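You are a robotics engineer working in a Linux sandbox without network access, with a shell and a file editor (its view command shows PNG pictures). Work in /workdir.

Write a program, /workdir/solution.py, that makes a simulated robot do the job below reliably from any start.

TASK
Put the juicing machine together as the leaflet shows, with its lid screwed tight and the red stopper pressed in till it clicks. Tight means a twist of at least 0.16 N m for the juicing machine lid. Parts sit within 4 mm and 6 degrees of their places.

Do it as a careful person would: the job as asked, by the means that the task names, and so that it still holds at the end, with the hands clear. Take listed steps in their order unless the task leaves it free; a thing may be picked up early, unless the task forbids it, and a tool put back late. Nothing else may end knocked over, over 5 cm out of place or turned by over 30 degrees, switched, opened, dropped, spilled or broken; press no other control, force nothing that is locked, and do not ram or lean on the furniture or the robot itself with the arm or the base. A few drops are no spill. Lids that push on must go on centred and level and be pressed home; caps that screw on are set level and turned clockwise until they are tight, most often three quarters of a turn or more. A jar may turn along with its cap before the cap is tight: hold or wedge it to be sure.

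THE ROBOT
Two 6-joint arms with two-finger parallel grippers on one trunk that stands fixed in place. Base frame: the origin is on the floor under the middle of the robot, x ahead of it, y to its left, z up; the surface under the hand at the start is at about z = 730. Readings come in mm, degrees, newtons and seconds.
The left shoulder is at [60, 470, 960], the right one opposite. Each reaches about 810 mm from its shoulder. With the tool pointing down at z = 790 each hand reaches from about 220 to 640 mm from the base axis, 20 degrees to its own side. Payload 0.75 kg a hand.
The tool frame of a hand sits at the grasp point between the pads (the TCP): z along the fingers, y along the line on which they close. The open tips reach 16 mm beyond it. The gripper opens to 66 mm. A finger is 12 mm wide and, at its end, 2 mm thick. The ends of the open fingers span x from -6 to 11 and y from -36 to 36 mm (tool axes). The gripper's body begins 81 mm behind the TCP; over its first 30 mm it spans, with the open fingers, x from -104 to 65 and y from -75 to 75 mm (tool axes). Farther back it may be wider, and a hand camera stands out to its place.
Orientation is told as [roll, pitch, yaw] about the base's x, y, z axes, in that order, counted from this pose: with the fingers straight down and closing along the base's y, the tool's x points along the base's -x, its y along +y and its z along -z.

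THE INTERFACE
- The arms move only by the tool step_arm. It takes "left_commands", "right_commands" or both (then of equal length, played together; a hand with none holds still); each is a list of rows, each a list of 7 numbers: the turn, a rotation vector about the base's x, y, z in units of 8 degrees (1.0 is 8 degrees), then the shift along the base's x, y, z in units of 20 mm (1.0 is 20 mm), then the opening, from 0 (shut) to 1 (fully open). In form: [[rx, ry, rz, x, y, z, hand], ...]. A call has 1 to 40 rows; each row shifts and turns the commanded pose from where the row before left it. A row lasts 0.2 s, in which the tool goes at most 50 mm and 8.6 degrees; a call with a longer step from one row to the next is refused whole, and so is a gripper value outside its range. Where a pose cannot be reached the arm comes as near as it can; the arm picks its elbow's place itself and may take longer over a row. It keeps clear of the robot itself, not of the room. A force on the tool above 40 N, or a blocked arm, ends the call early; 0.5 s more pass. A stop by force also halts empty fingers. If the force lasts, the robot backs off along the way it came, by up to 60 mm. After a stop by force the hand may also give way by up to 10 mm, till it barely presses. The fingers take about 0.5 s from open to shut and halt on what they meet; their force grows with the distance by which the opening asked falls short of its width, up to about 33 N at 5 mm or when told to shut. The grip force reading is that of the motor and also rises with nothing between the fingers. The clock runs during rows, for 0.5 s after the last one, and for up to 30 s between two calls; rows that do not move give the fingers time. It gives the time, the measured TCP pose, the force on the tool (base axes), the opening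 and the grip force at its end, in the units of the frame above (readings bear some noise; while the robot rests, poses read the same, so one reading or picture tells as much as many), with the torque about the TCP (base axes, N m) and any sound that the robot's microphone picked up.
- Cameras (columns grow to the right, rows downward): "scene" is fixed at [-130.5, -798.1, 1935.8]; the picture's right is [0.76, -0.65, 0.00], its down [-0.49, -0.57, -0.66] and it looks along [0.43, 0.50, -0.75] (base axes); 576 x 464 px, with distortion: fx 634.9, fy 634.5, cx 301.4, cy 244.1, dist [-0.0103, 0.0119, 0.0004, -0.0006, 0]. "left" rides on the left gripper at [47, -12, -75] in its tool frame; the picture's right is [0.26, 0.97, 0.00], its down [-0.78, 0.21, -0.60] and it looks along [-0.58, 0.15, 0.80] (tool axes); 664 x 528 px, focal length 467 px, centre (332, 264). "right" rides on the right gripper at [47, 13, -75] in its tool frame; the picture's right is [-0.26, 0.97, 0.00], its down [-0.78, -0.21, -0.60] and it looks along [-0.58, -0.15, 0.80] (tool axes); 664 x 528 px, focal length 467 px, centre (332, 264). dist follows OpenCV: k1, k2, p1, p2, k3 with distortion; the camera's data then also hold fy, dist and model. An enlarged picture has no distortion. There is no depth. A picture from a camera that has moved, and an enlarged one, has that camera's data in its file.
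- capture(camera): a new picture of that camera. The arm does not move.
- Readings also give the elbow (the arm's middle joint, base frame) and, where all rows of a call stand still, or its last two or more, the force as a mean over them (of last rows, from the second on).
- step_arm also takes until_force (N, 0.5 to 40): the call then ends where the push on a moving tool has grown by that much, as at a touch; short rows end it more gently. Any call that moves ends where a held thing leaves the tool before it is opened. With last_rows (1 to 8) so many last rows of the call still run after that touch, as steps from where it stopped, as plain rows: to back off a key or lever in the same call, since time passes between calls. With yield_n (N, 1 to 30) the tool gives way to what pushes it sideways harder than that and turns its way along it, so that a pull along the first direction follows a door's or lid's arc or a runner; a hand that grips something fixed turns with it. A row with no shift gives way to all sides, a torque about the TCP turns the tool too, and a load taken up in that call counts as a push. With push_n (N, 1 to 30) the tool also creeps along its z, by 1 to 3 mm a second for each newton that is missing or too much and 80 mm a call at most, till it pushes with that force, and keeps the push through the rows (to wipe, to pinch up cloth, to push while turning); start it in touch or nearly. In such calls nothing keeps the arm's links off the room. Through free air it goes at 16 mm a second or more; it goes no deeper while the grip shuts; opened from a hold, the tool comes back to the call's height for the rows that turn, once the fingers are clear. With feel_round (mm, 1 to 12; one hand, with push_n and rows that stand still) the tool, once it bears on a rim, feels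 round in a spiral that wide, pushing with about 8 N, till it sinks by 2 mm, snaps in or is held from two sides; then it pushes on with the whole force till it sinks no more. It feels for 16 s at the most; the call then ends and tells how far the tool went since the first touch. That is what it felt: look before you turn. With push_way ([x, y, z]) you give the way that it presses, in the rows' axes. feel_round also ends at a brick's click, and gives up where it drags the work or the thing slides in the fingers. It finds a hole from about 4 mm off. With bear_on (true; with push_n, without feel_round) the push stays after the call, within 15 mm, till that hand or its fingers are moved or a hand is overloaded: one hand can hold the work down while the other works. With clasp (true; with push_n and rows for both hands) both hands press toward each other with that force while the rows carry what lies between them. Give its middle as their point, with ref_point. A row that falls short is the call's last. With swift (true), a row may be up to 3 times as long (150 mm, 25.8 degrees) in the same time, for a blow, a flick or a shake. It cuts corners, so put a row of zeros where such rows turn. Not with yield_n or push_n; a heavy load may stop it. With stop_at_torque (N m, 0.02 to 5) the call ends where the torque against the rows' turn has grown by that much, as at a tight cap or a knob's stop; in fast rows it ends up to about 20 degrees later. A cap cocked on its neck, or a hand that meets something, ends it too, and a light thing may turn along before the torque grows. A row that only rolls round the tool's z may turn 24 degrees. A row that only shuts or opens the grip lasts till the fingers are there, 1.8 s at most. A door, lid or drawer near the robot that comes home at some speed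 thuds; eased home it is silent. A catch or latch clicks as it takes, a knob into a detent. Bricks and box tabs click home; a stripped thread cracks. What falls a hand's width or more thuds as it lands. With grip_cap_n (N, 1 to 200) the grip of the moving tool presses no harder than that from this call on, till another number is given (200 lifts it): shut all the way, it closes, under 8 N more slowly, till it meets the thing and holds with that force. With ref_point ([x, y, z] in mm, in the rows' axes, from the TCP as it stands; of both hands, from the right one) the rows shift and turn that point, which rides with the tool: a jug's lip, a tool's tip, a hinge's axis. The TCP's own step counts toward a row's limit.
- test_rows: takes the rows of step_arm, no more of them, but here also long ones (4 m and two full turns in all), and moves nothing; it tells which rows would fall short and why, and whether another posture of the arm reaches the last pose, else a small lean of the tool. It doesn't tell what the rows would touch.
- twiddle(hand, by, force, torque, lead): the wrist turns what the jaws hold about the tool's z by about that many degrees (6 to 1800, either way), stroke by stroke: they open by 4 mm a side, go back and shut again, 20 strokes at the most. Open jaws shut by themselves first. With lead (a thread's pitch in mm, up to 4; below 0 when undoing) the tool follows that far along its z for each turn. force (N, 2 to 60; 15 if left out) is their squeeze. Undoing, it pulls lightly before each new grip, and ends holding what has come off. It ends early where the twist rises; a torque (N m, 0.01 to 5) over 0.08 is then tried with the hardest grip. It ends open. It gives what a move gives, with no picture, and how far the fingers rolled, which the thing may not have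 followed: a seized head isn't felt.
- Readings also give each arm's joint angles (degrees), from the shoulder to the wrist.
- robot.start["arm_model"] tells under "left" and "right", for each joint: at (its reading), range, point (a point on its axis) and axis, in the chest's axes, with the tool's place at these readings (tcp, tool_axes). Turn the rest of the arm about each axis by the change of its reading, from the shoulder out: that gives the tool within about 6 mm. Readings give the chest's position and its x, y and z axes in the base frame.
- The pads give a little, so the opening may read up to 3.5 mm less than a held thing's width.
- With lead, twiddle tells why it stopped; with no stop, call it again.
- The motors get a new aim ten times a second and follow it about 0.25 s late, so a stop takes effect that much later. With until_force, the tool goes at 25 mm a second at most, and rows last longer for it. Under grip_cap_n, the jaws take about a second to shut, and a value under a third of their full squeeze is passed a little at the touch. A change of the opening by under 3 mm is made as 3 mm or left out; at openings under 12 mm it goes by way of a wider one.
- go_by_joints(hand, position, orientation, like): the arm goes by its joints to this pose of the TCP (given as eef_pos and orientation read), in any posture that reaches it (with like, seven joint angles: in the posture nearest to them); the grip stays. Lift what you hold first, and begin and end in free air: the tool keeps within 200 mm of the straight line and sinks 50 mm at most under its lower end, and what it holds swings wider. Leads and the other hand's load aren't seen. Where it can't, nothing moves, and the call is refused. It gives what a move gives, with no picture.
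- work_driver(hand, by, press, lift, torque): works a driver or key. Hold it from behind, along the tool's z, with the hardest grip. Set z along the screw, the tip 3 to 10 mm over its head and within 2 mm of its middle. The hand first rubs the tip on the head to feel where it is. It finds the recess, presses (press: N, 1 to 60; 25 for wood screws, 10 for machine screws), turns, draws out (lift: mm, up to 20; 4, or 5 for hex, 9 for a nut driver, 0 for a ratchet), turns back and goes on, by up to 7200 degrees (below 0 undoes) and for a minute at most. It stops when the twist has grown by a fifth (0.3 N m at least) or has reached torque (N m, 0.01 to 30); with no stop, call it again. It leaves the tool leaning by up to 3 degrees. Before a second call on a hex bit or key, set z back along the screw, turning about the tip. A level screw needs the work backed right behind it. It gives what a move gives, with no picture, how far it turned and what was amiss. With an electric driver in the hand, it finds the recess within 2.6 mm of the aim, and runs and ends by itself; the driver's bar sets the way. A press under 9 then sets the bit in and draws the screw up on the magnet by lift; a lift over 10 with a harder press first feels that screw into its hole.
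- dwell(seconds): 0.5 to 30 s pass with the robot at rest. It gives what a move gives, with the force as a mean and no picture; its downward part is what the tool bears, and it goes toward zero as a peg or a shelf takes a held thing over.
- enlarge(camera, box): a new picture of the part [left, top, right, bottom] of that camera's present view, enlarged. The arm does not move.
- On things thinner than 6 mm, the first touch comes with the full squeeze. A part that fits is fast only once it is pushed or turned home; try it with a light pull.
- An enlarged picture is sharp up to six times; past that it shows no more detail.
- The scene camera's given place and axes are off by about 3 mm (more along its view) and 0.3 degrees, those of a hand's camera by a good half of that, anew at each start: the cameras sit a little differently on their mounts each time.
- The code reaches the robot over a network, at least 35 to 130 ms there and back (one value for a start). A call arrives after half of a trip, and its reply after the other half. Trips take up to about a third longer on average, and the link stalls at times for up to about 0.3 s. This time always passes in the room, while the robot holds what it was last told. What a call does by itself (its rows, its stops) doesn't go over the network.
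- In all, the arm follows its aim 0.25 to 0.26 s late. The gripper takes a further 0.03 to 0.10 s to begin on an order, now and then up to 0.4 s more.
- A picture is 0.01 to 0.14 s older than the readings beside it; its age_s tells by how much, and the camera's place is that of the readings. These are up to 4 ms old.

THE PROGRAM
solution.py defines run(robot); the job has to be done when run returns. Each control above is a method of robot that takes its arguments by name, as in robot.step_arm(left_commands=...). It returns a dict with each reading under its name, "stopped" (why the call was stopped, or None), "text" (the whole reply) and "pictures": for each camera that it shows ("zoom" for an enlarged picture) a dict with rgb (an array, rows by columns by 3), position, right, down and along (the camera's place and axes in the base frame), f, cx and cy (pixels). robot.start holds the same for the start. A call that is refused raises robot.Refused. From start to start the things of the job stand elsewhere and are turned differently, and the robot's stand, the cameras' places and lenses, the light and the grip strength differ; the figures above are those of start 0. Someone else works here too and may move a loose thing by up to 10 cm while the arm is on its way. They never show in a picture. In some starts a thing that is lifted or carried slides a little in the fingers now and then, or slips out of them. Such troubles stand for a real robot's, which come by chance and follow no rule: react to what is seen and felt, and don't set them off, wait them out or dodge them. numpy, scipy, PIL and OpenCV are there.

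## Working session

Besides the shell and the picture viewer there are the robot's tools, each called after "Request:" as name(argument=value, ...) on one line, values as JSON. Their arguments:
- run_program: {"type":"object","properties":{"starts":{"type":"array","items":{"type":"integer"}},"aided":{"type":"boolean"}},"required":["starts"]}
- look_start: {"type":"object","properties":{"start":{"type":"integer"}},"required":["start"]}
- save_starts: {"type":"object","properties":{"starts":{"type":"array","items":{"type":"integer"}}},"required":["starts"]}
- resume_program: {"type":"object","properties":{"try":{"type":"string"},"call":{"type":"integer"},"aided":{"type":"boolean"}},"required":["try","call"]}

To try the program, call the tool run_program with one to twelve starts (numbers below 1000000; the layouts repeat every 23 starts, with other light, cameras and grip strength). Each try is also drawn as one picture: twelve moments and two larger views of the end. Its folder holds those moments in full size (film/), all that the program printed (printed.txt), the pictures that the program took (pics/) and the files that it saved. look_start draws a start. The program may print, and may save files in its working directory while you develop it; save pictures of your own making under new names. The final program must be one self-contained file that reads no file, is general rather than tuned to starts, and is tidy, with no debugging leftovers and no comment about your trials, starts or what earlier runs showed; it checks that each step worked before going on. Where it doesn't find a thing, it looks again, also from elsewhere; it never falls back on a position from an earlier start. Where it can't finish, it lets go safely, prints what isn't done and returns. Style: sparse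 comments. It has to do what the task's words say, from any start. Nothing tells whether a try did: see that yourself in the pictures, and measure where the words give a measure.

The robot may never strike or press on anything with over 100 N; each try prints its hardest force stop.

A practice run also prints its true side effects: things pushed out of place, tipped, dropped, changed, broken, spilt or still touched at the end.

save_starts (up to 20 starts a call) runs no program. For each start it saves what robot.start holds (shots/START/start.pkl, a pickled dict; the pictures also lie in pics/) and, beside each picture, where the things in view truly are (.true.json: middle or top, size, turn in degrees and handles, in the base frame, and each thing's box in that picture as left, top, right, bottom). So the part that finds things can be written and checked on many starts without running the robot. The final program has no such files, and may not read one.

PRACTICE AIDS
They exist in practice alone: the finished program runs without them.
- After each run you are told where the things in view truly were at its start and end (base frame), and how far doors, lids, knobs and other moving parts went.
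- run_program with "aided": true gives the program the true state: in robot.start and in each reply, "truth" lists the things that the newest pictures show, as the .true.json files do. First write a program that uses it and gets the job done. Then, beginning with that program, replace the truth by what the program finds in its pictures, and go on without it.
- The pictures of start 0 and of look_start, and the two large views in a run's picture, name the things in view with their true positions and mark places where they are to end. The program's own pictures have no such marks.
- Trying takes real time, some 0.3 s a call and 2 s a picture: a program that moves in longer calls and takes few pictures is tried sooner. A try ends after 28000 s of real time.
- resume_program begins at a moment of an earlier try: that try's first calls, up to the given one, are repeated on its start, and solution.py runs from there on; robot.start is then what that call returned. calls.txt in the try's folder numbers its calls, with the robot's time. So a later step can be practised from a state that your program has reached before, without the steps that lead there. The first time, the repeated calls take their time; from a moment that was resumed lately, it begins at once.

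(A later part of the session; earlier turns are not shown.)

```bash
cd /workdir; cat dev/p6_find.py; cat dev/p4_world.py
```

```text
# ---------------------------------------------------------------- finding things

# Colours as log green, log red over green and log green over blue.
PAINT = {"beaker": (5.1, -0.08, 0.0), "cup": (4.2, -0.05, -0.02), "sieve": (4.8, 0.6, 0.7),
         "bowl": (4.7, -0.13, -0.03), "seal": (4.8, 0.6, 0.7), "cage": (4.85, -0.37, 0.5),
         "strainer": (4.3, -0.04, -0.02), "auger": (4.3, 0.31, 0.26), "lid": (4.6, -0.1, -0.03),
         "hopper": (5.25, 0.0, 0.06), "pusher": (4.15, -0.03, -0.01), "stopper": (4.15, 1.1, 0.03),
         "left tray": (4.85, -0.28, 0.0), "right tray": (4.85, -0.28, 0.0)}
KEYED = ("base", "bowl", "left tray", "right tray")
# The tilts at which a part can rest, the usual one first.
POSTURES = {"beaker": (0, 86), "cup": (0, 86), "seal": (0, 88, 180), "cage": (0, 88), "strainer": (0, 73),
            "auger": (0, 84), "lid": (0, 124), "hopper": (0, 61), "pusher": (0, 83), "stopper": (90, 180)}


class View:
    """A picture kept together with the pose that its camera had beside an anchor, a thing at rest."""

    def __init__(self, world, picture, anchor):
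        self.picture, self.anchor = picture, anchor
        self.local = inverse(anchor.pose) @ picture.camera.pose
        level = np.log(cv2.blur(picture.rgb, (3, 3)).astype(np.float32) + 12)
        self.tint = np.dstack([level[..., 1], level[..., 0] - level[..., 1], level[..., 1] - level[..., 2]])
        cells = np.moveaxis(np.indices(picture.size // 8 + 1), 0, 2).reshape(-1, 2) * 8 + 4
        far = self.eye[:3, 3] + 3000 * picture.rays(self.eye, cells)
        hidden = np.any([shape.hides(pose, self.eye[:3, 3], far)
                         for arm in world.arms.values() for shape, pose in arm.solids()], axis=0)
        self.free = ~hidden.reshape(picture.size // 8 + 1)

    @property
    def eye(self):
        return self.anchor.pose @ self.local

    def sample(self, poses, points):
        pixels, depth = self.picture.project(self.eye, carry_all(poses, points))
        whole = np.clip(pixels, 0, self.picture.size - 1).astype(np.int32)
        free = self.free[whole[..., 0] // 8, whole[..., 1] // 8]
        return pixels, whole, free & self.picture.inside(pixels) & (depth > 40)

    def evidence(self, body, poses, coarse):
        """How well the body would explain the picture at each pose, and how much of it would show."""
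        shape, rng = body.shape, np.random.default_rng(0)
        score, shown = np.zeros((2, len(poses)))
        middles, depth = self.picture.project(self.eye, poses[:, :3, :3] @ shape.middle + poses[:, :3, 3])
        chosen = (depth > 60) & self.picture.inside(middles, -40)
        if not chosen.any():
            return score, shown
        poses = poses[chosen]
        eyes = np.einsum("nji,nj->ni", poses[:, :3, :3], self.eye[:3, 3] - poses[:, :3, 3])
        if body.name not in KEYED:
            poses = poses @ spun(np.arctan2(eyes[:, 1], eyes[:, 0]) / DEG)
            eyes = np.c_[np.hypot(eyes[:, 0], eyes[:, 1]), 0 * eyes[:, 0], eyes[:, 2]]
        eye = np.median(eyes, axis=0)
        points, tangents, _ = shape.edges(eye, shape.size / 20)
        seen = rng.permutation(np.flatnonzero(~shape.hides(frame(), eye, points)))[:50 if coarse else 250]
        pixels, _, free = self.sample(poses, points[seen])
        along = self.sample(poses, points[seen] + tangents[seen])[0] - pixels
        blur = (3 if self.picture.f / np.median(depth[chosen]) < 1.3 else 6) if coarse else 1.5
        edge = self.picture.match(pixels, along[..., ::-1] * (1, -1), blur) * (blur / 1.5) ** 0.5
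        score[chosen], shown[chosen] = (edge * free).mean(1), free.mean(1)
        if body.name in PAINT:
            points = rng.permutation(shape.skin(SKIN_STEP))[:120]
            _, whole, free = self.sample(poses, points[~shape.hides(frame(), eye, points)][:16 if coarse else 60])
            tolerance = np.r_[0.45, 0.09 + 0.2 * np.abs(PAINT[body.name][1:])]
            off = ((self.tint[whole[..., 1], whole[..., 0]] - PAINT[body.name]) / tolerance) ** 2
            weight = {"stopper": 1.5, "seal": 0.6}.get(body.name, 0.3)
            score[chosen] += weight * ((np.exp(-0.5 * off.sum(2)) - 0.3) * free).mean(1)
        return score, shown


def postures(body):
    return POSTURES.get(body.name, (0,))


def toppled(body):
    return body.lying and postures(body)[0] == 0


def on_side(pose):
    return 45 < tilt_of(pose) < 135


def end_for_end(body, pose):
    middle = carry(pose, body.shape.middle)
    return shifted(spun(180) @ shifted(pose, -middle), middle)


def resting(body, tilt=None):
    """The body's pose over the point on which it rests."""
    tilt = postures(body)[0] if tilt is None else tilt
    pose = frame(axes=about("y", tilt)) @ frame(-UP * body.shape.middle)
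    return shifted(pose, -UP * carry(pose, body.shape.corners)[:, 2].min())


def floor_under(world, points):
    height = np.full(len(points), TABLE)
    for tray in (world.things["left tray"], world.things["right tray"]):
        if tray.local is not None:
            height[(np.abs(carry(inverse(tray.pose), points)[:, :2]) < (172, 157)).all(1)] = TRAY
    return height


def grid(xs, ys, step, turns=(0,)):
    return np.stack(np.meshgrid(np.arange(*xs, step), np.arange(*ys, step), turns), 3).reshape(-1, 3)


def likeliest(world, body, views, xs, ys, tilt=None):
    """The resting pose within these bounds that best explains the views."""
    large, posture = body.name == "base" or "tray" in body.name, resting(body, tilt)
    lying = on_side(posture)
    if large:
        heading = 0 if body.local is None else bearing(body.pose[:3, 0])
        spots = grid(xs, ys, 6.0, heading + np.arange(-6, 7, 3))
        rounds = [(6, 2, range(-4, 5)), (2, 1, (-0.5, 0, 0.5))]
    elif lying:
        spots = grid(xs, ys, 6.0, range(0, 360, 45))
        rounds = [(12, 3, range(0, 360, 15)), (3, 1, (-8, -4, 0, 4, 8))]
    else:
        spots = grid(xs, ys, 5.0)
        rounds = [(6, 1.5, [0])] + [(0, 1, range(0, 360, 2)), (2, 1, (-2, -1, 0, 1, 2))] * (body.name in KEYED)

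    def rate(spots, coarse):
        points = spots * (1, 1, 0)
        points[:, 2] = TABLE if large else floor_under(world, points)
        poses, scores = frame(points, about("z", spots[:, 2])) @ posture, np.zeros(len(spots))
        for group in [spots[:, 2] == angle for angle in np.unique(spots[:, 2])] if lying else [slice(None)]:
            score, shown = np.sum([view.evidence(body, poses[group], coarse) for view in views], axis=0)
            scores[group] = score / (shown + 0.6)
        return scores, poses

    if not large:
        behind = carry(inverse(world.things["left tray"].pose), spots * (1, 1, 0)) - LEAFLET.corners.min(0)
        spots = spots[(behind[:, 0] < -10) | (behind[:, 1] < 0)]
    for other in world.known():
        if other is not body and "tray" not in other.name and not other.parent and not large:
            centre = other.middle if other.lying else other.place
            taken = np.linalg.norm(spots[:, :2] - centre[:2], axis=1) < min(other.shape.radius, 60)
            if other.name == "base":
                taken |= (np.abs(carry(inverse(other.pose), spots * (1, 1, 0))[:, :2] + (90, 0)) < (60, 115)).all(1)
            spots = spots[~taken]
    rough, results = rate(spots, True)[0], []
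    for _ in range(3):
        spot = spots[rough.argmax()]
        rough[np.linalg.norm((spots - spot)[:, :2], axis=1) < 20] = -1
        for reach, step, turns in rounds:
            near = spot + grid((-reach, reach + 0.1), (-reach, reach + 0.1), step, turns)
            scores, poses = rate(near, False)
            spot = near[scores.argmax()]
        results.append((poses[scores.argmax()], scores.max()))
    return max(results, key=lambda result: result[1])[0]
# ---------------------------------------------------------------- what is where

UPPER_ARM, FOREARM, WRIST = 305.9, 300.0, 200.0
JOINT_RANGE = np.array([(-170, 170), (-85, 78), (19, 160), (-168, 168), (20, 122), (-171, 171)])
SAG = np.array([0, -0.6, 0.15, 0, -1.0, 0])
FULL_GAP = 66.0
STRAY = spread(1.3, 0.25)
SEEN, FOUND, PLAIN = 0.25, 0.35, 0.5  # shares of a thing's edges that a picture bears out


class Body:
    """A thing or camera with an estimated pose. Its six unknowns are a twist in its parent's axes."""

    def __init__(self, world, name, shape=None):
        self.name, self.shape = name, shape
        self.unknowns = world.allot(self, 6)
        self.parent = self.local = None
        self.vague = self.fallen = False

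    @property
    def pose(self):
        return self.parent.pose @ self.local if self.parent else self.local

    @property
    def place(self):
        return self.pose[:3, 3]

    @property
    def middle(self):
        return carry(self.pose, self.shape.middle)

    @property
    def lying(self):
        return tilt_of(self.pose) > 45

    def slope(self):
        """How the pose in the room moves with the unknowns of the whole world."""
        if not self.parent:
            return self.unknowns
        above = self.parent.pose
        return both(above[:3, :3]) @ self.unknowns + lever(self.place - above[:3, 3]) @ self.parent.slope()

    def absorb(self, change):
        if self.local is not None:
            self.local = twisted(self.local, self.unknowns @ change)


class Arm:
    """An arm whose joints are off their readings by fixed angles, and whose hand strays a little besides.

    Each joint's aim is its reading plus the lag, which friction or a push takes up, plus the sag.
    """

    def __init__(self, world, name, side):
        self.name, self.side = name, side
        self.shoulder = np.array([60.0, 470.0 * side, 960.0])
        self.unknowns = world.allot(self, 12)
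        self.offsets, self.stray, self.lag = np.zeros((3, 6))
        self.sag, self.read, self.pose, self.load = SAG, None, None, None
        self.gap, self.opening = FULL_GAP, 1.0

    def joints(self, poses):
        wrist = poses[..., :3, 3] - WRIST * poses[..., :3, 2] - self.shoulder
        cos = ((wrist ** 2).sum(-1) - UPPER_ARM ** 2 - FOREARM ** 2) / (2 * UPPER_ARM * FOREARM)
        bend = np.arccos(np.clip(cos, -1, 1))
        lift = np.arctan2(np.hypot(wrist[..., 0], wrist[..., 1]), wrist[..., 2]) \
            - np.arctan2(FOREARM * np.sin(bend), UPPER_ARM + FOREARM * np.cos(bend))
        waist = np.arctan2(wrist[..., 1], wrist[..., 0])
        rest = about("y", -(lift + bend) / DEG) @ about("z", -waist / DEG) @ poses[..., :3, :3]
        return np.stack([waist, lift, bend, np.arctan2(rest[..., 1, 2], rest[..., 0, 2]),
                         np.arccos(np.clip(rest[..., 2, 2], -1, 1)),
                         np.arctan2(rest[..., 2, 1], -rest[..., 2, 0])], -1) / DEG

    def chain(self, joints):
        """The frames after each of the six joints; the last one is the tool's."""
        frames, pose = [], frame(self.shoulder)
        for i, length in enumerate((0, 0, UPPER_ARM, 0, FOREARM, WRIST)):
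            pose = pose @ frame((0, 0, length), about("zyyzyz"[i], joints[..., i]))
            frames.append(pose)
        return frames

    def refresh(self):
        self.frames = self.chain(self.joints(self.read) + self.offsets)
        self.pose = twisted(self.frames[5], self.stray)
        self.place = self.pose[:3, 3]

    def reading_for(self, pose):
        return self.chain(self.joints(twisted(pose, -self.stray)) - self.offsets)[5]

    def slack(self, poses):
        """Degrees left to the nearest joint limit; below zero the pose is out of reach."""
        joints = self.joints(poses) - self.offsets
        return np.minimum(joints - JOINT_RANGE[:, 0], JOINT_RANGE[:, 1] - joints).min(-1)

    def jacobian(self):
        axes = np.array([pose[:3, i] for pose, i in zip(self.frames, (2, 1, 1, 2, 1, 2))])
        arms = self.place - np.array([pose[:3, 3] for pose in self.frames])
        return np.r_[np.cross(axes, arms).T, axes.T] * DEG

    def slope(self):
        return np.c_[self.jacobian(), np.eye(6)] @ self.unknowns

    def absorb(self, change):
        change = self.unknowns @ change
        self.offsets, self.stray = self.offsets + change[:6], self.stray + change[6:]
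        self.refresh()

    def solids(self, pose=None):
        pose, frames = (self.pose, self.frames) if pose is None else (pose, self.chain(self.joints(pose)))
        fingers = [(shape, pose @ frame((0, side * self.gap / 2, 0))) for side, shape in FINGERS.items()]
        return fingers + [(PALM, pose), (LINK, frames[3]), (LINK, frames[1])]


class World:
    """The Kalman filter over arms, cameras and things, and the looks that feed it."""
    UNKNOWNS = 2 * 12 + (3 + len(SHAPES) + 1) * 6

    def __init__(self, robot):
        self.robot, self.rng = robot, np.random.default_rng(0)
        self.members, self.used, self.heard, self.seen = [], 0, "", set()
        self.covariance = np.zeros((self.UNKNOWNS, self.UNKNOWNS))
        self.arms = {name: Arm(self, name, side) for name, side in (("left", 1), ("right", -1))}
        self.things = {name: Body(self, name, shape) for name, shape in SHAPES.items() if name != "tray"}
        self.things.update({name: Body(self, name, SHAPES["tray"]) for name in ("left tray", "right tray")})
        self.cameras = {name: Body(self, name) for name in ("scene", "left", "right")}
        self.lenses = {name: Picture(robot.start["pictures"][name]) for name in self.cameras}
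        self.note(robot.start)
        self.put(self.cameras["scene"], self.lenses["scene"].pose, np.r_[3, 3, 6, np.full(3, 0.3 * DEG)])
        for name, arm in self.arms.items():
            self.add_noise(arm.unknowns.T, np.r_[1.2, 1.0, 1.2, 2.6, 2.0, 3.5, STRAY])
            mount = arm.pose @ inverse(arm.read) @ self.lenses[name].pose
            self.put(self.cameras[name], mount, np.r_[1.5, 1.5, 3, np.full(3, 0.17 * DEG)], arm)
        self.mounts = {name: camera.local for name, camera in self.cameras.items()}

    def allot(self, member, count):
        self.members.append(member)
        self.used += count
        return np.eye(self.UNKNOWNS)[self.used - count:self.used]

    def other(self, arm):
        return next(other for other in self.arms.values() if other is not arm)

    def add_noise(self, ways, sigma):
        self.covariance += (ways * sigma) @ (ways * sigma).T

    def absorb(self, change):
        for member in self.members:
            member.absorb(change)

    def note(self, reply):
        self.heard += str(reply.get("heard", ""))
        for name, arm in self.arms.items():
            if name + "_eef_pos" in reply:
                axes = Rotation.from_euler("xyz", reply[name + "_orientation"], degrees=True).as_matrix()
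                arm.gap, arm.force = reply[name + "_finger_gap"], np.array(reply[name + "_force"])
                self.moved(arm, frame(reply[name + "_eef_pos"], axes @ DOWN_POSE))

    def moved(self, arm, read):
        if arm.read is not None:
            way = norm(twist_between(arm.read, read) / spread(200, 50))
            kept = np.exp(-way)
            fading = np.eye(self.UNKNOWNS) - (1 - kept) * arm.unknowns[6:].T @ arm.unknowns[6:]
            self.covariance = fading @ self.covariance @ fading.T
            self.add_noise(arm.unknowns.T, np.r_[np.full(6, 0.03 * np.sqrt(way)), STRAY * np.sqrt(1 - kept ** 2)])
            arm.stray = arm.stray * kept
        arm.read = read
        arm.refresh()

    def put(self, body, pose, sigma, parent=None):
        """Starts the estimate of a body afresh."""
        body.parent, body.local = parent, inverse(parent.pose) @ pose if parent else pose
        others = np.eye(self.UNKNOWNS) - body.unknowns.T @ body.unknowns
        self.covariance = others @ self.covariance @ others
        self.loosen(body, sigma)

    def loosen(self, body, sigma, pivot=None):
        """Adds doubt in the axes and about the origin of the pivot, a pose in the body's parent."""
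        pivot = body.local if pivot is None else pivot
        body.vague = body.vague or max(sigma[:3]) >= 1
        self.add_noise(body.unknowns.T @ lever(body.local[:3, 3] - pivot[:3, 3]) @ both(pivot[:3, :3]), sigma)

    def relative_slope(self, body, other):
        if not other:
            return body.slope()
        return both(other.pose[:3, :3]).T @ (body.slope() - lever(body.place - other.place) @ other.slope())

    def attach(self, body, parent):
        """From now on the body rides with the parent; None is the room."""
        pose, slope = body.pose, self.relative_slope(body, parent)
        change = np.eye(self.UNKNOWNS) + body.unknowns.T @ (slope - body.unknowns)
        self.covariance = change @ self.covariance @ change.T
        body.parent, body.local = parent, inverse(parent.pose) @ pose if parent else pose

    def clicked(self):
        return "click" in self.heard or "snap" in self.heard

    def known(self):
        return [body for body in self.things.values() if body.local is not None]

    def screens(self):
        robot = [(STAND, frame())] + [solid for arm in self.arms.values() for solid in arm.solids()]
        return [(body.shape, body.pose) for body in self.known()] + robot

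    def shoot(self, name, point=None, width=None):
        """A new picture; with a point, enlarged until it is that wide there."""
        lens, reply = self.lenses[name], None
        if point is not None:
            pixel, depth = lens.project(self.cameras[name].pose, point)
            half = lens.size / 2 * np.clip(width * lens.f / max(depth, 1) / lens.size[1], 1 / 6, 1)
            if half[0] < 0.4 * lens.size[0]:
                pixel = np.clip(pixel, half, lens.size - half)
                reply = self.robot.enlarge(camera=name, box=[int(v) for v in np.r_[pixel - half, pixel + half]])
        picture = Picture(reply["pictures"]["zoom"] if reply else self.robot.capture(camera=name)["pictures"][name])
        picture.camera = self.cameras[name]
        if name in self.arms:
            self.moved(self.arms[name], picture.pose @ inverse(self.mounts[name]))
        return picture

    def edges(self, picture, bodies):
        edges = Edges(picture, picture.camera.pose, [(body.shape, body.pose) for body in bodies], self.screens())
        motion = edges.by_eye @ picture.camera.slope()
        for owner, body in enumerate(bodies):
            mine = edges.owner == owner
            motion[mine] += edges.by_body[mine] @ body.slope()
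        return edges, motion

    def fit(self, picture, bodies):
        """Updates the filter from the edges of these bodies. Returns the share found for each that should show."""
        edges, motion = self.edges(picture, bodies)
        missed = {body: 0.0 for i, body in enumerate(bodies) if (edges.owner == i).sum() >= 12}
        if not missed:
            return {}
        scale = np.sqrt(np.abs(np.diag(self.covariance))) + 1e-5
        sizes, ways = np.linalg.eigh(self.covariance / np.outer(scale, scale))
        root = scale[:, None] * ways * np.sqrt(np.maximum(sizes, 0))
        flat = motion.reshape(-1, self.UNKNOWNS) @ root
        sizes, ways = np.linalg.eigh(flat.T @ flat)
        root = root @ ways[:, sizes > min(0.01, sizes.max() / 2)]
        motion, zero = motion @ root, np.zeros(root.shape[1])
        fits = sorted((settle(picture, edges, motion, start, zero)
                       for start in search(picture, edges, motion, self.rng)), key=lambda fit: -fit[3])
        values, information, support, merit = fits[0]
        rate = np.einsum("ni,nik->nk", edges.normals, motion) / np.maximum(3, 1.2 * edges.scale)[:, None]
        rival = max([fit[3] for fit in fits if np.mean((rate @ (fit[0] - values)) ** 2) > 1], default=-9)
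        contrast = np.array([body.shape.contrast for body in bodies])
        if (support / contrast[edges.owner]).mean() < 0.2 or merit < 3 or merit - rival < 0.1 * merit + 1:
            return missed
        self.absorb(root @ values)
        for _ in range(4):
            if np.abs(motion @ values).max() < 12:
                break
            edges, motion = self.edges(picture, bodies)
            if len(motion) < 12:
                return missed
            motion, zero = motion @ root, zero - values
            values, information, support, merit = settle(picture, edges, motion, 0 * zero, zero, (3, 2, 1.4, 1, 0.8), 8)
            self.absorb(root @ values)
        self.covariance -= root @ (np.eye(len(values)) - np.linalg.inv(information)) @ root.T
        return {body: support[edges.owner == i].mean() / contrast[i]
                for i, body in enumerate(bodies) if (edges.owner == i).sum() >= 12}

    def look(self, name, point=None, width=None):
        """Takes a picture and fits it: first all well-known things together, then the vague ones singly."""
        self.picture = self.shoot(name, point, width)
        for body in self.known():
            self.loosen(body, spread(0.04, (0.02, 0.02, 0)))
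        vague = sorted((body for body in self.known() if body.vague), key=lambda body: -body.shape.size)
        found = self.fit(self.picture, [body for body in self.known() if not body.vague])
        for body in vague:
            found.update(self.fit(self.picture, [body]))
            body.vague = found.get(body, 0) < SEEN
        self.seen.update(body for body in found if found[body] >= SEEN)
        return found
```

```bash
cd /workdir; cat dev/p5_motion.py; cat dev/harness.py; cat dev/r1.py dev/r2.py; cat dev/S.sh dev/V.py
```

```text
# ---------------------------------------------------------------- moving

CAMERA = Shape([Hull(box((30, 65), (-25, 25), (-100, -65)))])
LEAFLET = Shape([Hull(box((205, 210), (-260, 220), (0, 260)))])
SKIN_STEP = 5.0
EASY_RANGE = JOINT_RANGE + [(10, -10), (10, -10), (17, -10), (10, -10), (10, -10), (10, -10)]
OUT_OF_REACH = "out of reach"
STIFFNESS = np.array([1170, 2400, 3700, 1100, 3000, 170])  # N mm for each degree that a joint lags


class Failure(Exception):
    """A step did not work out."""


class Missing(Failure):
    """A thing is nowhere on the table."""


def length_of(start, end):
    twist = twist_between(start, end)
    return max(norm(twist[:3]), norm(twist[3:]) / DEG * 5)


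def beyond(across, above):
    """The distance from a block, given how far a point lies past its side and past its top."""
    return np.hypot(np.maximum(across, 0), np.maximum(above, 0)) + np.minimum(np.maximum(across, above), 0)


class Space:
    """The room as one arm has to mind it, with its jaws at some gap and with some load."""

    def __init__(self, world, arm, ignore=(), gap=None, busy=()):
        self.arm, other = arm, world.other(arm)
        fine = [(body.shape, body.pose) for body in world.known()
                if body not in ignore and body.parent is not arm and "tray" not in body.name]
        coarse = [] if other in ignore else other.solids() + [solid for pose in busy for solid in other.solids(pose)]
        tray = world.things["left tray"]
        if tray.local is not None:
            coarse.append((LEAFLET, tray.pose))
        self.tree = cKDTree(np.concatenate([carry(pose, shape.skin(SKIN_STEP)) for shape, pose in fine]
                                           + [carry(pose, shape.skin(14.0)) for shape, pose in coarse]),
                            balanced_tree=False, compact_nodes=False)
        gap = arm.gap if gap is None else gap
        self.hand = np.concatenate([shape.skin(7.0) + (0, side * gap / 2, 0) for side, shape in FINGERS.items()]
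                                   + [PALM.skin(11.0), CAMERA.skin(11.0)])
        if arm.load and arm.load not in ignore:
            self.hand = np.r_[self.hand, carry(arm.load.local, arm.load.shape.skin(8.0))]

    def clearance(self, joints, enough=30.0):
        frames = self.arm.chain(np.atleast_2d(joints))
        points = np.concatenate([carry_all(frames[5], self.hand), carry_all(frames[3], LINK.skin(25.0))], 1)
        distance = self.tree.query(points, distance_upper_bound=enough)[0]
        x, y, z = np.moveaxis(points, 2, 0)
        stand, pedestal = beyond(x - 177, z - 837), beyond(np.hypot(x - 60, np.abs(y) - 470) - 120, z - 880)
        return np.minimum(np.min([distance, z - TABLE + 3, stand, pedestal], axis=(0, 2)), enough)

    def cost(self, *stations, margin=16.0):
        """How awkward each way of working is, given the tool poses that it takes; infinite if it cannot be done."""
        slack = np.min([self.arm.slack(poses) for poses in stations], axis=0)
        cost = np.where(slack > 2, (np.maximum(14 - slack, 0) / 5) ** 2, np.inf)
        fit = np.isfinite(cost)
        if fit.any():
            clear = np.min([self.clearance(self.arm.joints(poses[fit]), margin) for poses in stations], axis=0)
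            squeeze = ((margin - clear) / 5) ** 2 + np.maximum(margin - 11 - clear, 0) ** 2
            cost[fit] += np.where(clear > margin - 14, squeeze, np.inf)
        return cost

    def swept(self, start, end):
        count = int((np.abs(end - start) * (10, 10, 8, 3, 4, 2.2)).max() / 18) + 2
        return np.linspace(start, end, count)

    def way_out(self, joints, margin):
        """Joint angles that lead straight out of a tight spot, as far as that helps."""
        arm, pose = self.arm, self.arm.chain(joints)[5]
        best = self.clearance(joints, margin)[0], joints[None]
        inward = unit((arm.shoulder - pose[:3, 3]) * (1, 1, 0))
        for way in (UP, -pose[:3, 2], unit(UP + 0.4 * inward), inward):
            if best[0] >= margin:
                break
            poses = shifted(pose, np.arange(0, 170, 12)[:, None] * way)
            path = arm.joints(poses)
            clear = self.clearance(path, margin)
            usable = np.cumprod((clear > clear[0] - 2) & (arm.slack(poses) > min(arm.slack(pose) - 1, 7)))
            last = (clear * usable).argmax()
            if clear[last] > best[0] + 1:
                best = clear[last], path[:last + 1]
        return best[1]

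    def route(self, start, end, rng, margin):
        """Joint angles from start to end along which everything keeps clear; None if there are none."""
        arm = self.arm
        leaving, entering = self.way_out(start, margin), self.way_out(end, margin)
        start, end = leaving[-1], entering[-1]
        ends = self.clearance([start, end], margin)
        between = arm.chain(start + rng.choice([0, 0, 0.25, 0.5, 0.75, 1, 1], (90, 1)) * (end - start))[5]
        back = between[:, :3, 3] - arm.shoulder
        back = -back / np.linalg.norm(back, axis=1)[:, None] * (1, 1, 0) * rng.random((90, 1)) ** 2 * 220
        rise = UP * rng.random((90, 1)) ** 1.5 * 260
        detours = arm.joints(shifted(between, back + rise + rng.normal(0, 20, (90, 3))))
        detours = np.clip(detours - arm.offsets, *EASY_RANGE.T) + arm.offsets
        nodes = np.r_[[start, end], detours[self.clearance(detours, margin) >= margin]]
        cost = np.linalg.norm((nodes[:, None] - nodes) * (3, 3, 2, 1, 1, 0.7), axis=2) + 8
        passed = {}
        for _ in range(250):
            before = dijkstra(cost, indices=1, return_predecessors=True)[1]
            if before[0] < 0:
                break
            path = [0]
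            while path[-1] != 1:
                path.append(before[path[-1]])
            for i, j in zip(path, path[1:]):
                if (i, j) not in passed:
                    sweep = self.swept(nodes[i], nodes[j])
                    steps = np.arange(len(sweep))
                    needed = np.minimum(ends[0] - 1.5 + 2 * steps if i == 0 else margin,
                                        ends[1] - 1.5 + 2 * steps[::-1] if j == 1 else margin)
                    passed[i, j] = (self.clearance(sweep, margin) >= np.minimum(needed, margin)).all()
                if not passed[i, j]:
                    cost[i, j] = cost[j, i] = 0
                    break
            else:
                legs = [self.swept(nodes[i], nodes[j])[1:] for i, j in zip(path, path[1:])]
                return np.concatenate([leaving[1:], *legs, entering[-2::-1]])
        return None


class Mover:
    """Moves the hands to true poses."""

    def __init__(self, world):
        self.world, self.robot = world, world.robot

    def play(self, arm, rows, **options):
        self.world.seen.clear()
        for first in range(0, len(rows), 40):
            reply = self.robot.step_arm(**{arm.name + "_commands": rows[first:first + 40]}, **options)
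            self.world.note(reply)
            if OUT_OF_REACH in reply["text"]:
                reply = dict(reply, stopped=OUT_OF_REACH)
            if reply["stopped"]:
                break
        return reply

    def command(self, arm, aims, rest=1, **options):
        """Sends the joints' aims, one a row, and notes how far the joints end up behind the last one."""
        poses = arm.chain(np.r_[[arm.joints(arm.read) + arm.lag], aims] + arm.sag)[5]
        steps = [twist_between(*pair) for pair in zip(poses, poses[1:])] + [np.zeros(6)] * rest
        reply = self.play(arm, [[*(step[3:] / DEG / 8).tolist(), *(step[:3] / 20).tolist(), arm.opening]
                                for step in steps], **options)
        arm.lag = np.zeros(6) if reply["stopped"] else aims[-1] - arm.joints(arm.read)
        return reply

    def drive(self, arm, path, touching=False, **options):
        """Goes through these joint readings, aiming each joint ahead by what its friction holds back."""
        start, lag, aims = arm.joints(arm.read), arm.lag, []
        steps = np.diff(np.r_[[start], path], axis=0)
        for joints, step in zip(path, steps):
            wrist = arm.chain(joints)[4][:2, 3] - arm.shoulder[:2]
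            band = np.array([0.1, 0.33 + 0.001 * norm(wrist), 0.3, 0.18, 0.2, 0.1])
            lag = np.clip(lag + 6 * step, -band, band)
            aims.append(joints + lag)
        reply = self.command(arm, aims, **options)
        held_up = touching and arm.read[2, 3] > arm.chain(path[-1])[5][2, 3] + 0.5
        if not held_up and not reply["stopped"]:
            # A joint that went one way all along lags by its whole friction band; the rest is sag.
            moved = arm.joints(arm.read) - start
            one_way = (np.abs(moved) > 0.15) & (np.abs(steps).sum(0) < np.abs(steps.sum(0)) + 0.2)
            lag = np.where(one_way, np.sign(moved) * band, np.clip(arm.lag, -band, band))
            arm.sag, arm.lag = arm.sag + arm.lag - lag, lag
        return reply

    def strain(self, arm, pose, force, rows=4):
        """Aims beyond the pose by as much as it takes to exert this force there."""
        now = arm.joints(arm.read)
        lag = arm.joints(arm.reading_for(pose)) - now + force @ arm.jacobian()[:3] / DEG / STIFFNESS
        lag[0] = np.clip(lag[0], -6.5, 6.5)
        rows = max(rows, int(np.abs(lag - arm.lag).max() / 1.5) + 1)
        return self.command(arm, now + np.linspace(arm.lag, lag, rows + 1)[1:])

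    def follow(self, arm, poses, speed, **options):
        """Leads the hand through the poses, gently at both ends; speed is in mm a second."""
        path = [arm.read] + [arm.reading_for(pose) for pose in poses]
        marks = np.cumsum([0] + [length_of(a, b) + 1e-6 for a, b in zip(path, path[1:])])
        count = int(marks[-1] / (0.2 * speed)) + 1
        if count > 2:
            count += 2
        pace = np.minimum(np.minimum(np.arange(count), np.arange(count)[::-1]) + 1, 3)
        joints = []
        for place in np.interp(np.cumsum(pace) / pace.sum() * marks[-1], marks, np.arange(len(path))):
            i = min(int(place), len(path) - 2)
            joints.append(arm.joints(twisted(path[i], twist_between(path[i], path[i + 1]) * (place - i))))
        return self.drive(arm, joints, **options)

    def straight(self, arm, pose, speed=80.0, **options):
        count = int(length_of(arm.pose, pose) / 25) + 1
        twist = twist_between(arm.pose, pose)
        return self.follow(arm, [twisted(arm.pose, twist * (i + 1) / count) for i in range(count)], speed, **options)

    def nudge(self, arm, pose, point, **options):
        """A short move that gets one point right, and spares the large joints small steps as they stick."""
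        weigh = lever(point - arm.place) / spread(0.2, 0.7)[:, None]
        rates, miss = weigh @ arm.jacobian(), weigh @ twist_between(arm.pose, pose)
        moving = np.abs(np.linalg.solve(rates, miss)) >= (0.15, 0.7, 0, 0, 0, 0)
        change = np.linalg.lstsq(rates * moving, miss, rcond=1e-6)[0]
        change /= max(np.abs(change).max() / 8, 1)
        steps = np.linspace(0, change, int(np.abs(change).max() / 2.5) + 2)[1:]
        return self.drive(arm, arm.joints(arm.read) + steps, **options)

    def reach(self, arm, pose, within=1.0, point=None, speed=80.0):
        """Goes straight to the pose, and corrects what the soft joints leave over."""
        if arm.slack(pose) < -3:
            raise Failure(f"the {arm.name} hand cannot reach so far")
        local = np.zeros(3) if point is None else carry(inverse(arm.pose), point)
        if length_of(arm.pose, pose) > 15:
            self.check(arm, self.straight(arm, pose, speed))
        for limit in within + np.array([0, 0, 0, 0, 0.8, 1.6, 2.4]):
            miss = norm((carry(pose, local) - carry(arm.pose, local)) * (1, 1, 0.5))
            if miss < limit and norm(twist_between(arm.pose, pose)[3:]) / DEG < 1 + limit / 2:
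                return
            if norm(arm.force) > 22:
                self.relax(arm)
                raise Failure(f"the {arm.name} hand meets something")
            self.check(arm, self.nudge(arm, pose, carry(arm.pose, local)))
        if norm(arm.place - pose[:3, 3]) > 7:
            raise Failure(f"the {arm.name} hand falls short")

    def travel(self, arm, pose):
        """Goes to the pose round whatever is in the way, the slower the narrower the way is."""
        space = Space(self.world, arm)
        for margin in (18, 18, 13, 13, 9):
            joints = space.route(arm.joints(arm.pose), arm.joints(pose), self.world.rng, margin)
            if joints is not None:
                arm.sag = (arm.sag + SAG) / 2
                reply = self.follow(arm, list(arm.chain(joints)[5]), margin * (7 if arm.load else 9))
                if reply["stopped"] != OUT_OF_REACH:
                    return self.check(arm, reply)
        raise Failure(f"no free way for the {arm.name} hand")

    def check(self, arm, reply):
        if reply["stopped"]:
            raise Failure(f"the {arm.name} arm was {reply['stopped']}")

    def relax(self, arm):
        """Takes back whatever push the arm exerts, so that it does not spring when let free."""
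        self.strain(arm, arm.pose, np.zeros(3), 2)

    def roll(self, arm, step, count, lead=0.0, **options):
        """Turns the upright hand clockwise by some steps of its last joint; it sinks by the lead for each degree."""
        rate = np.linalg.solve(arm.jacobian(), [0, 0, -lead, 0, 0, 0]) + (0, 0, 0, 0, 0, 1)
        aims = arm.joints(arm.read) + arm.lag + np.arange(1, count + 1)[:, None] * step * rate
        return self.command(arm, aims, **options)

    def jaws(self, arm, gap, **options):
        arm.opening = float(np.clip(gap / FULL_GAP, 0, 1))
        return self.play(arm, [[0] * 6 + [arm.opening]] * 2, **options)


def viewpoint(arm, target, heading, dip, distance):
    """The tool pose from which the hand's camera sees the target between the open fingers."""
    axes = about("z", heading) @ about("y", dip - 60) @ DOWN_POSE
    sight = axes @ unit((-0.5, 0.13 * arm.side, 0.866))
    return frame(target - distance * sight - axes @ (47, -12 * arm.side, -75), axes)
"""dev only: wraps the robot, logs calls, truth and pictures"""
import sys; sys.path.insert(0,'/workdir/dev')
import devlib,traceback,json
from devlib import *
class Spy:
    def __init__(s,robot):
        s.robot=robot; s.start=robot.start; s.Refused=robot.Refused; s.calls=[]; s.truth={}; s.t=0; s.take(robot.start); s.last={}; s.n0=0
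    def take(s,r):
        s.fresh={NAMES[t['name']]:t for t in r.get('truth',[]) if t['name'] in NAMES}; s.truth.update(s.fresh); s.t=r.get('time',s.t)
    def __getattr__(s,k):
        def f(**a):
            r=getattr(s.robot,k)(**a); s.take(r)
            if 'left_eef_pos' in r: s.last={q:v for q,v in r.items() if q not in('pictures','truth')}
            s.calls.append((k,a,{q:v for q,v in r.items() if q not in('pictures','truth','arm_model')}))
            s.pics=r.get('pictures')
            extra=[l for l in r['text'].split('\n') if not l.startswith(('left_','right_','left joints','right joints','chest','time','stops so far','stopped in'))] if k not in('capture','enlarge') else []
            if r.get('stopped') or extra: P('   !!',k,r.get('stopped'),extra)
            return r
        return f
LOG=None; SPY=None
def P(*a): print('%4.0f #%d'%(SPY.t,SPY.n0+len(SPY.calls)),*a,file=LOG,flush=True)
def wrap(cls,name,before=None,after=None):
    if not hasattr(cls,name): return
    f=getattr(cls,name)
    def g(s,*a,**k):
        if before: before(s,*a,**k)
        r=f(s,*a,**k)
        if after: after(s,r,*a,**k)
        return r
    setattr(cls,name,g)
def true_off(n):
    T=SPY.truth
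    if n not in T or 'base' not in T: return ''
    t=T[n]; B=true_pose(T['base']); c=carry(inverse(B),t['centre'])
    return 'true%s in base %s z %s tilt %s yaw %.0f'%('' if n in SPY.fresh else '(old)',c[:2].round(1),np.array(t['foot_top_z'])-730,t['tilt'],wrapped(t['yaw']-T['base']['yaw']))
def instrument():
    def look_after(w,found,name,*a,**k):
        P('    look',name,' '.join('%s%s%.0f'%(b.name[:5].replace(' ',''),'?' if b.vague else ':',100*v) for b,v in found.items()) or 'NONE')
        if SAVE:
            pic=w.picture; e,_=w.edges(pic,w.known()); cv2.imwrite('o%04d.jpg'%(SPY.n0+len(SPY.calls)),draw(pic,e) if len(e.points) else pic.rgb[...,::-1])
    wrap(World,'look',after=look_after)
    def reach_after(m,r,arm,pose,within=1,point=None,*a,**k):
        t=twist_between(arm.pose,pose); P('   reach',arm.name,t[:3].round(1),(t[3:]/DEG).round(1))
    wrap(Mover,'reach',after=reach_after)
    def nudge_after(m,r,arm,pose,point,*a,**k):
        if k.get('touching'): t=twist_between(arm.pose,pose); P('   nudge',arm.name,'z %.1f'%(arm.place[2]-730),t[:3].round(1),(t[3:]/DEG).round(1),arm.force)
    wrap(Mover,'nudge',after=nudge_after)
    wrap(Mover,'jaws',after=lambda m,r,arm,gap,**k:P('   jaws',gap,'->',arm.gap,r[arm.name+'_grasp_force']))
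    def exam_after(e,r,body,*a,**k):
        j=JOB; p=inverse(j.base.pose)@body.pose; arm=body.parent if isinstance(body.parent,Arm) else None
        s='%.2f in base %s'%(r,carry(p,body.shape.middle)[:2].round(1))+' z %.1f'%p[2,3]
        if body.name in j.seats and j.seats[body.name].offset(body)[0]<60: s+=' off %.1f z %.1f tilt %.1f'%j.seats[body.name].offset(body)
        P('  held' if arm else '  free',body.name,s,*(('F',arm.force) if arm else ()),'|',true_off(body.name))
    wrap(Eyes,'examine',after=exam_after)
    def refind_after(e,r,body,views):
        t=SPY.truth.get(body.name,{}); ev=[v.evidence(body,body.pose[None],False) for v in views]
        P('  refind',body.name,'%.2f'%r,body.middle.round(),'tilt %.0f'%tilt_of(body.pose),'shares',np.round(LAST[0],2),'ev',[(round(float(a[0]),2),round(float(b[0]),2)) for a,b in ev],'n',[len(e.world.edges(v.picture,[body])[0].points) for v in views],'| true',t.get('centre'),t.get('tilt'))
    LAST=[0]; wrap(Eyes,'trial',after=lambda e,r,*a:LAST.__setitem__(0,r))
    wrap(Eyes,'refind',after=refind_after)
    wrap(Hands,'choose',after=lambda j,r,arm,body,*a,**k:P(' choose',body.name,'cost %.1f'%r[2],'z at pick',(body.pose@r[0])[:3,2],*(('put',r[1][:3,2],r[1][:3,3].round()) if r[1] is not None else ())))
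    def strain_after(m,r,arm,pose,force,*a,**k):
        if force[2]<0: P('   strain',force[2],'z %.1f'%(arm.place[2]-730),twist_between(arm.pose,pose)[:2].round(1),arm.force)
    wrap(Mover,'strain',after=strain_after)
    wrap(Mover,'roll',after=lambda m,r,arm,*a,**k:P('   roll',a,'j6 %.0f'%arm.joints(arm.read)[5],'z %.1f'%(arm.place[2]-730),r[arm.name+'_ft_torque'][2],arm.force))
    if 1: wrap(Job,"best_pull",after=lambda j,r,*a:P('  pull',r[0].round(),'%.1f'%r[1],'base',j.base.place.round(1),'%.1f'%bearing(j.base.pose[:,0]),'true',true_pose(SPY.truth['base'])[:2,3].round() if 'base' in SPY.truth else '',SPY.truth.get('base',{}).get('yaw',-90)+90,[a.force for a in j.arms.values()]))
    for cls,ns in ((Job,('pull_base','make_room','move','install','dropped','locate','stand_back','review')),(Eyes,('survey','inspect','watch','scan')),(Hands,('approach','pick','lower','release','press','screw','set_aside'))):
        for n in ns: wrap(cls,n,before=lambda j,*a,n=n,**k:P(('' if n in('survey','pull_base','install') else ' ')+n.upper(),*[getattr(x,'name',x) for x in a if isinstance(x,(str,Body,Arm,Exception))]))
    def inst_after(j,r,body):
        T(body.name); checkpoint(j,body.name)
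    wrap(Job,'install',after=inst_after); wrap(Job,'pull_base',after=lambda j,r,*a:checkpoint(j,'pull'))
    def say(*a):
        e=sys.exc_info()[1]; tb=traceback.extract_tb(e.__traceback__) if e else []
        P('SAY',*a,' < '.join('%s:%d'%(t.name,t.lineno) for t in tb[::-1] if 'harness' not in t.filename))
    devlib.print=say
def full(robot,resume=None):
    job=begin(robot,resume)
    def go():
        if resume is not None: Eyes.survey=lambda s:None
        try: job.assemble()
        except Failure as e: P('EXC gave up',e,job.todo); print('gave up',job.todo); job.withdraw()
    guarded(go,job)
def checkpoint(job,tag):
    w=job.world; keep=w.robot,job.mover.robot,w.lenses,getattr(w,'picture',None); w.robot=job.mover.robot=w.picture=None
    pickle.dump((SPY.n0+len(SPY.calls),job),open('ck_%s.pkl'%tag,'wb')); w.robot,job.mover.robot,w.lenses,w.picture=keep
    P('CHECKPOINT',tag)
SAVE=True
def begin(robot,resume=None):
    global LOG,SPY,JOB
    LOG=open('log.txt','w'); SPY=Spy(robot); instrument()
    if 'pictures' in robot.start and robot.start['time']==0: JOB=Job(SPY); return JOB
    SPY.n0,old=pickle.load(open(resume,'rb')); JOB=rebuild(old,SPY)
    return JOB
def rebuild(old,robot):
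    w=old.world; w.robot=robot
    for n,b in w.things.items(): b.shape=SHAPES['tray' if 'tray' in n else n]
    keep=devlib.World; devlib.World=lambda r:w
    job=Job(robot); devlib.World=keep
    if not hasattr(w,'seen'):
        w.seen=set()
        for a in w.arms.values(): a.sag=SAG
        for b in w.things.values(): b.fallen=False
    for k in ('todo','owner','main'):
        if hasattr(old,k): setattr(job,k,getattr(old,k))
    return job
def finish():
    pickle.dump(SPY.calls,open('calls.pkl','wb')); import resource; P('cpu %.0f mem %d'%(time.process_time(),resource.getrusage(0).ru_maxrss/1000))
def T(*names): P('  TRUTH',*['%s: %s;'%(n,true_off(n)) for n in names])
def guarded(f,job=None):
    try: f()
    except Exception as e:
        tb=traceback.extract_tb(e.__traceback__); P('EXC',type(e).__name__,e,' < '.join('%s:%d'%(t.name,t.lineno) for t in tb[::-1] if 'harness' not in t.filename)); print(type(e).__name__,e)
    if job: checkpoint(job,'end')
    finish()
def afresh(robot,number,first,n0):
    """a new Job in the middle of an earlier try: parts before `first` are seated, the rest are where the truth has them"""
    global LOG,SPY,JOB
    LOG=open('log.txt','w'); SPY=Spy(robot); SPY.n0=n0; instrument(); now=robot.start
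    SPY.start=pickle.load(open('/workdir/shots/%d/start.pkl'%number,'rb')); JOB=job=Job(SPY); w=job.world; w.note(now)
    old={}
    for f in glob.glob('/workdir/shots/%d/pics/*.true.json'%number)+glob.glob('/workdir/shots/%d/pics/*.true.json'%(number%23)):
        d=json.load(open(f))
        for t in (d['things'] if isinstance(d,dict) else d):
            if t['name'] in NAMES: old.setdefault(NAMES[t['name']],t)
    SPY.capture(camera='scene'); T={**old,**SPY.truth}; order=list(SEATS); job.todo=order[order.index(first):]
    for n,k in (('base','base'),('left tray','trayL'),('right tray','trayR')):
        w.put(w.things[n],true_pose(T[k]),np.r_[2,2,0.3,0.002,0.002,DEG]); w.things[n].vague=False
    for n in order:
        b=w.things[n]
        if n not in job.todo: w.put(b,shifted(job.seats[n].pose,-UP*5*(n=='lid')),spread(1,0.5),job.base); b.vague=False
        elif n!=first: job.eyes.assume(b,frame(true_pose(T[n])[:3,3],about('z',T[n]['yaw']+180))@resting(b) if n=='stopper' else true_pose(T[n]))
    for a in w.arms.values(): a.opening=min(a.gap/66,1)
    return job
import sys; sys.path.insert(0,'/workdir/dev')
from harness import *
import harness
NUMBER,NAME,CALL=205,'auger',536
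def run(robot):
    job=afresh(robot,NUMBER,NAME,CALL)
    def go():
        b=job.things[NAME]; arm=job.owner[NAME]; at=arm.place.copy(); P('hand at',at)
        for _ in range(2):
            for n in ('scene','left','right'): job.world.look(n)
        job.fell(b,at)
        job.persist(job.next_part)
    guarded(go,job)
"""practice only: the seat is looked at while the part is absent, and each part is let go once on its way"""
import sys; sys.path.insert(0,'/workdir/dev')
from harness import *
import harness
PARTS=list(SEATS); ABSENT=False; SEED=0
def inject(job,parts,seed):
    rng=np.random.default_rng(seed); due=set(parts); state={}
    _lower=Hands.lower; _play=Mover.play
    def lower(h,arm,*a):
        state['armed']=arm.load.name in due; return _lower(h,arm,*a)
    def play(m,arm,rows,**k):
        if not(state.get('armed') and arm.load and len(rows)>9): return _play(m,arm,rows,**k)
        state['armed']=False; name=arm.load.name; due.discard(name); i=int(rng.integers(3,min(len(rows)-2,20)))
        rows=[list(r) for r in rows[:i+2]]
        for r in rows[i:]: r[6]=min((arm.gap+24)/66,1)
        _play(m,arm,rows); r=_play(m,arm,[[0]*7]*2); arm.lag=np.zeros(6)
        P('INJECT',name,'row',i,'hand',arm.place.round(),'aside %.0f'%job.seats[name].offset(arm.load)[0])
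        return dict(r,stopped='left the tool')
    Hands.lower=lower; Mover.play=play
def run(robot):
    job=begin(robot); inject(job,PARTS,SEED+int(abs(robot.start['left_eef_pos'][0])*10))
    if ABSENT:
        _in=Job.install; done=set()
        def install(j,b):
            if b.name not in done and b.name!='cup':
                done.add(b.name); before=b.pose; P('ABSENT',b.name)
                try: j.look_into(b); P('FALSE',b.name)
                except Failure: pass
                j.eyes.assume(b,before); b.fallen=False; P('END')
            _in(j,b)
        Job.install=install
    def go():
        try: job.assemble()
        except Failure as e: P('EXC gave up',e,job.todo); print('gave up',job.todo); job.withdraw()
    guarded(go,job)
#!/bin/bash
# S.sh run : steps' times and setbacks for each start
for d in /workdir/runs/$1_start*; do echo "== $(basename $d) $(tail -1 $d/log.txt | cut -d' ' -f3-)"

grep -E "SAY|EXC|!!" $d/log.txt | grep -v -E "heard: snap|torque grew|SAY.*arm was stopped" | sed 's/  */ /g;s/setback: //;s/; the commanded.*//;s/ < persist.*//;s/step_arm //' | cut -c1-${3:-150} | head -${2:-4}; done
"""V.py runs... : verdict from the logs of aided runs"""
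import sys,glob,re
Z=dict(cup=11,beaker=11,sieve=80,bowl=140,seal=140,cage=145,strainer=145,auger=160,lid=214,hopper=279,pusher=247,stopper=152)
for run in sys.argv[1:]:
  for d in sorted(glob.glob('/workdir/runs/%s_start*'%run)):
    t=open(d+'/log.txt').read(); bad=[]
    for n,z in Z.items():
        m=re.findall(r'TRUTH %s: true(\S*) in base \[(.*?)\] z \[ *(\S+) .*?tilt (\d+)'%n,t)
        if not m: bad.append(n+'?'); continue
        old,xy,zz,tilt=m[-1]
        if abs(float(zz)-z)>1.1 or int(tilt)>2 or old: bad.append('%s%s z%s t%s'%(n,old,zz,tilt))
    tz=[float(x) for x in re.findall(r'roll \(2, 1.*?z \S+ (\S+) ',t)]
    F=max([float(x) for x in re.findall(r'strain .* (\S+?) *\]\n',t)] or [0])
    print(d.split('/')[-1],'snap' if 'heard: snap' in t else 'NO SNAP','torque',tz[-1:],'maxF',F,bad or 'ok')
```

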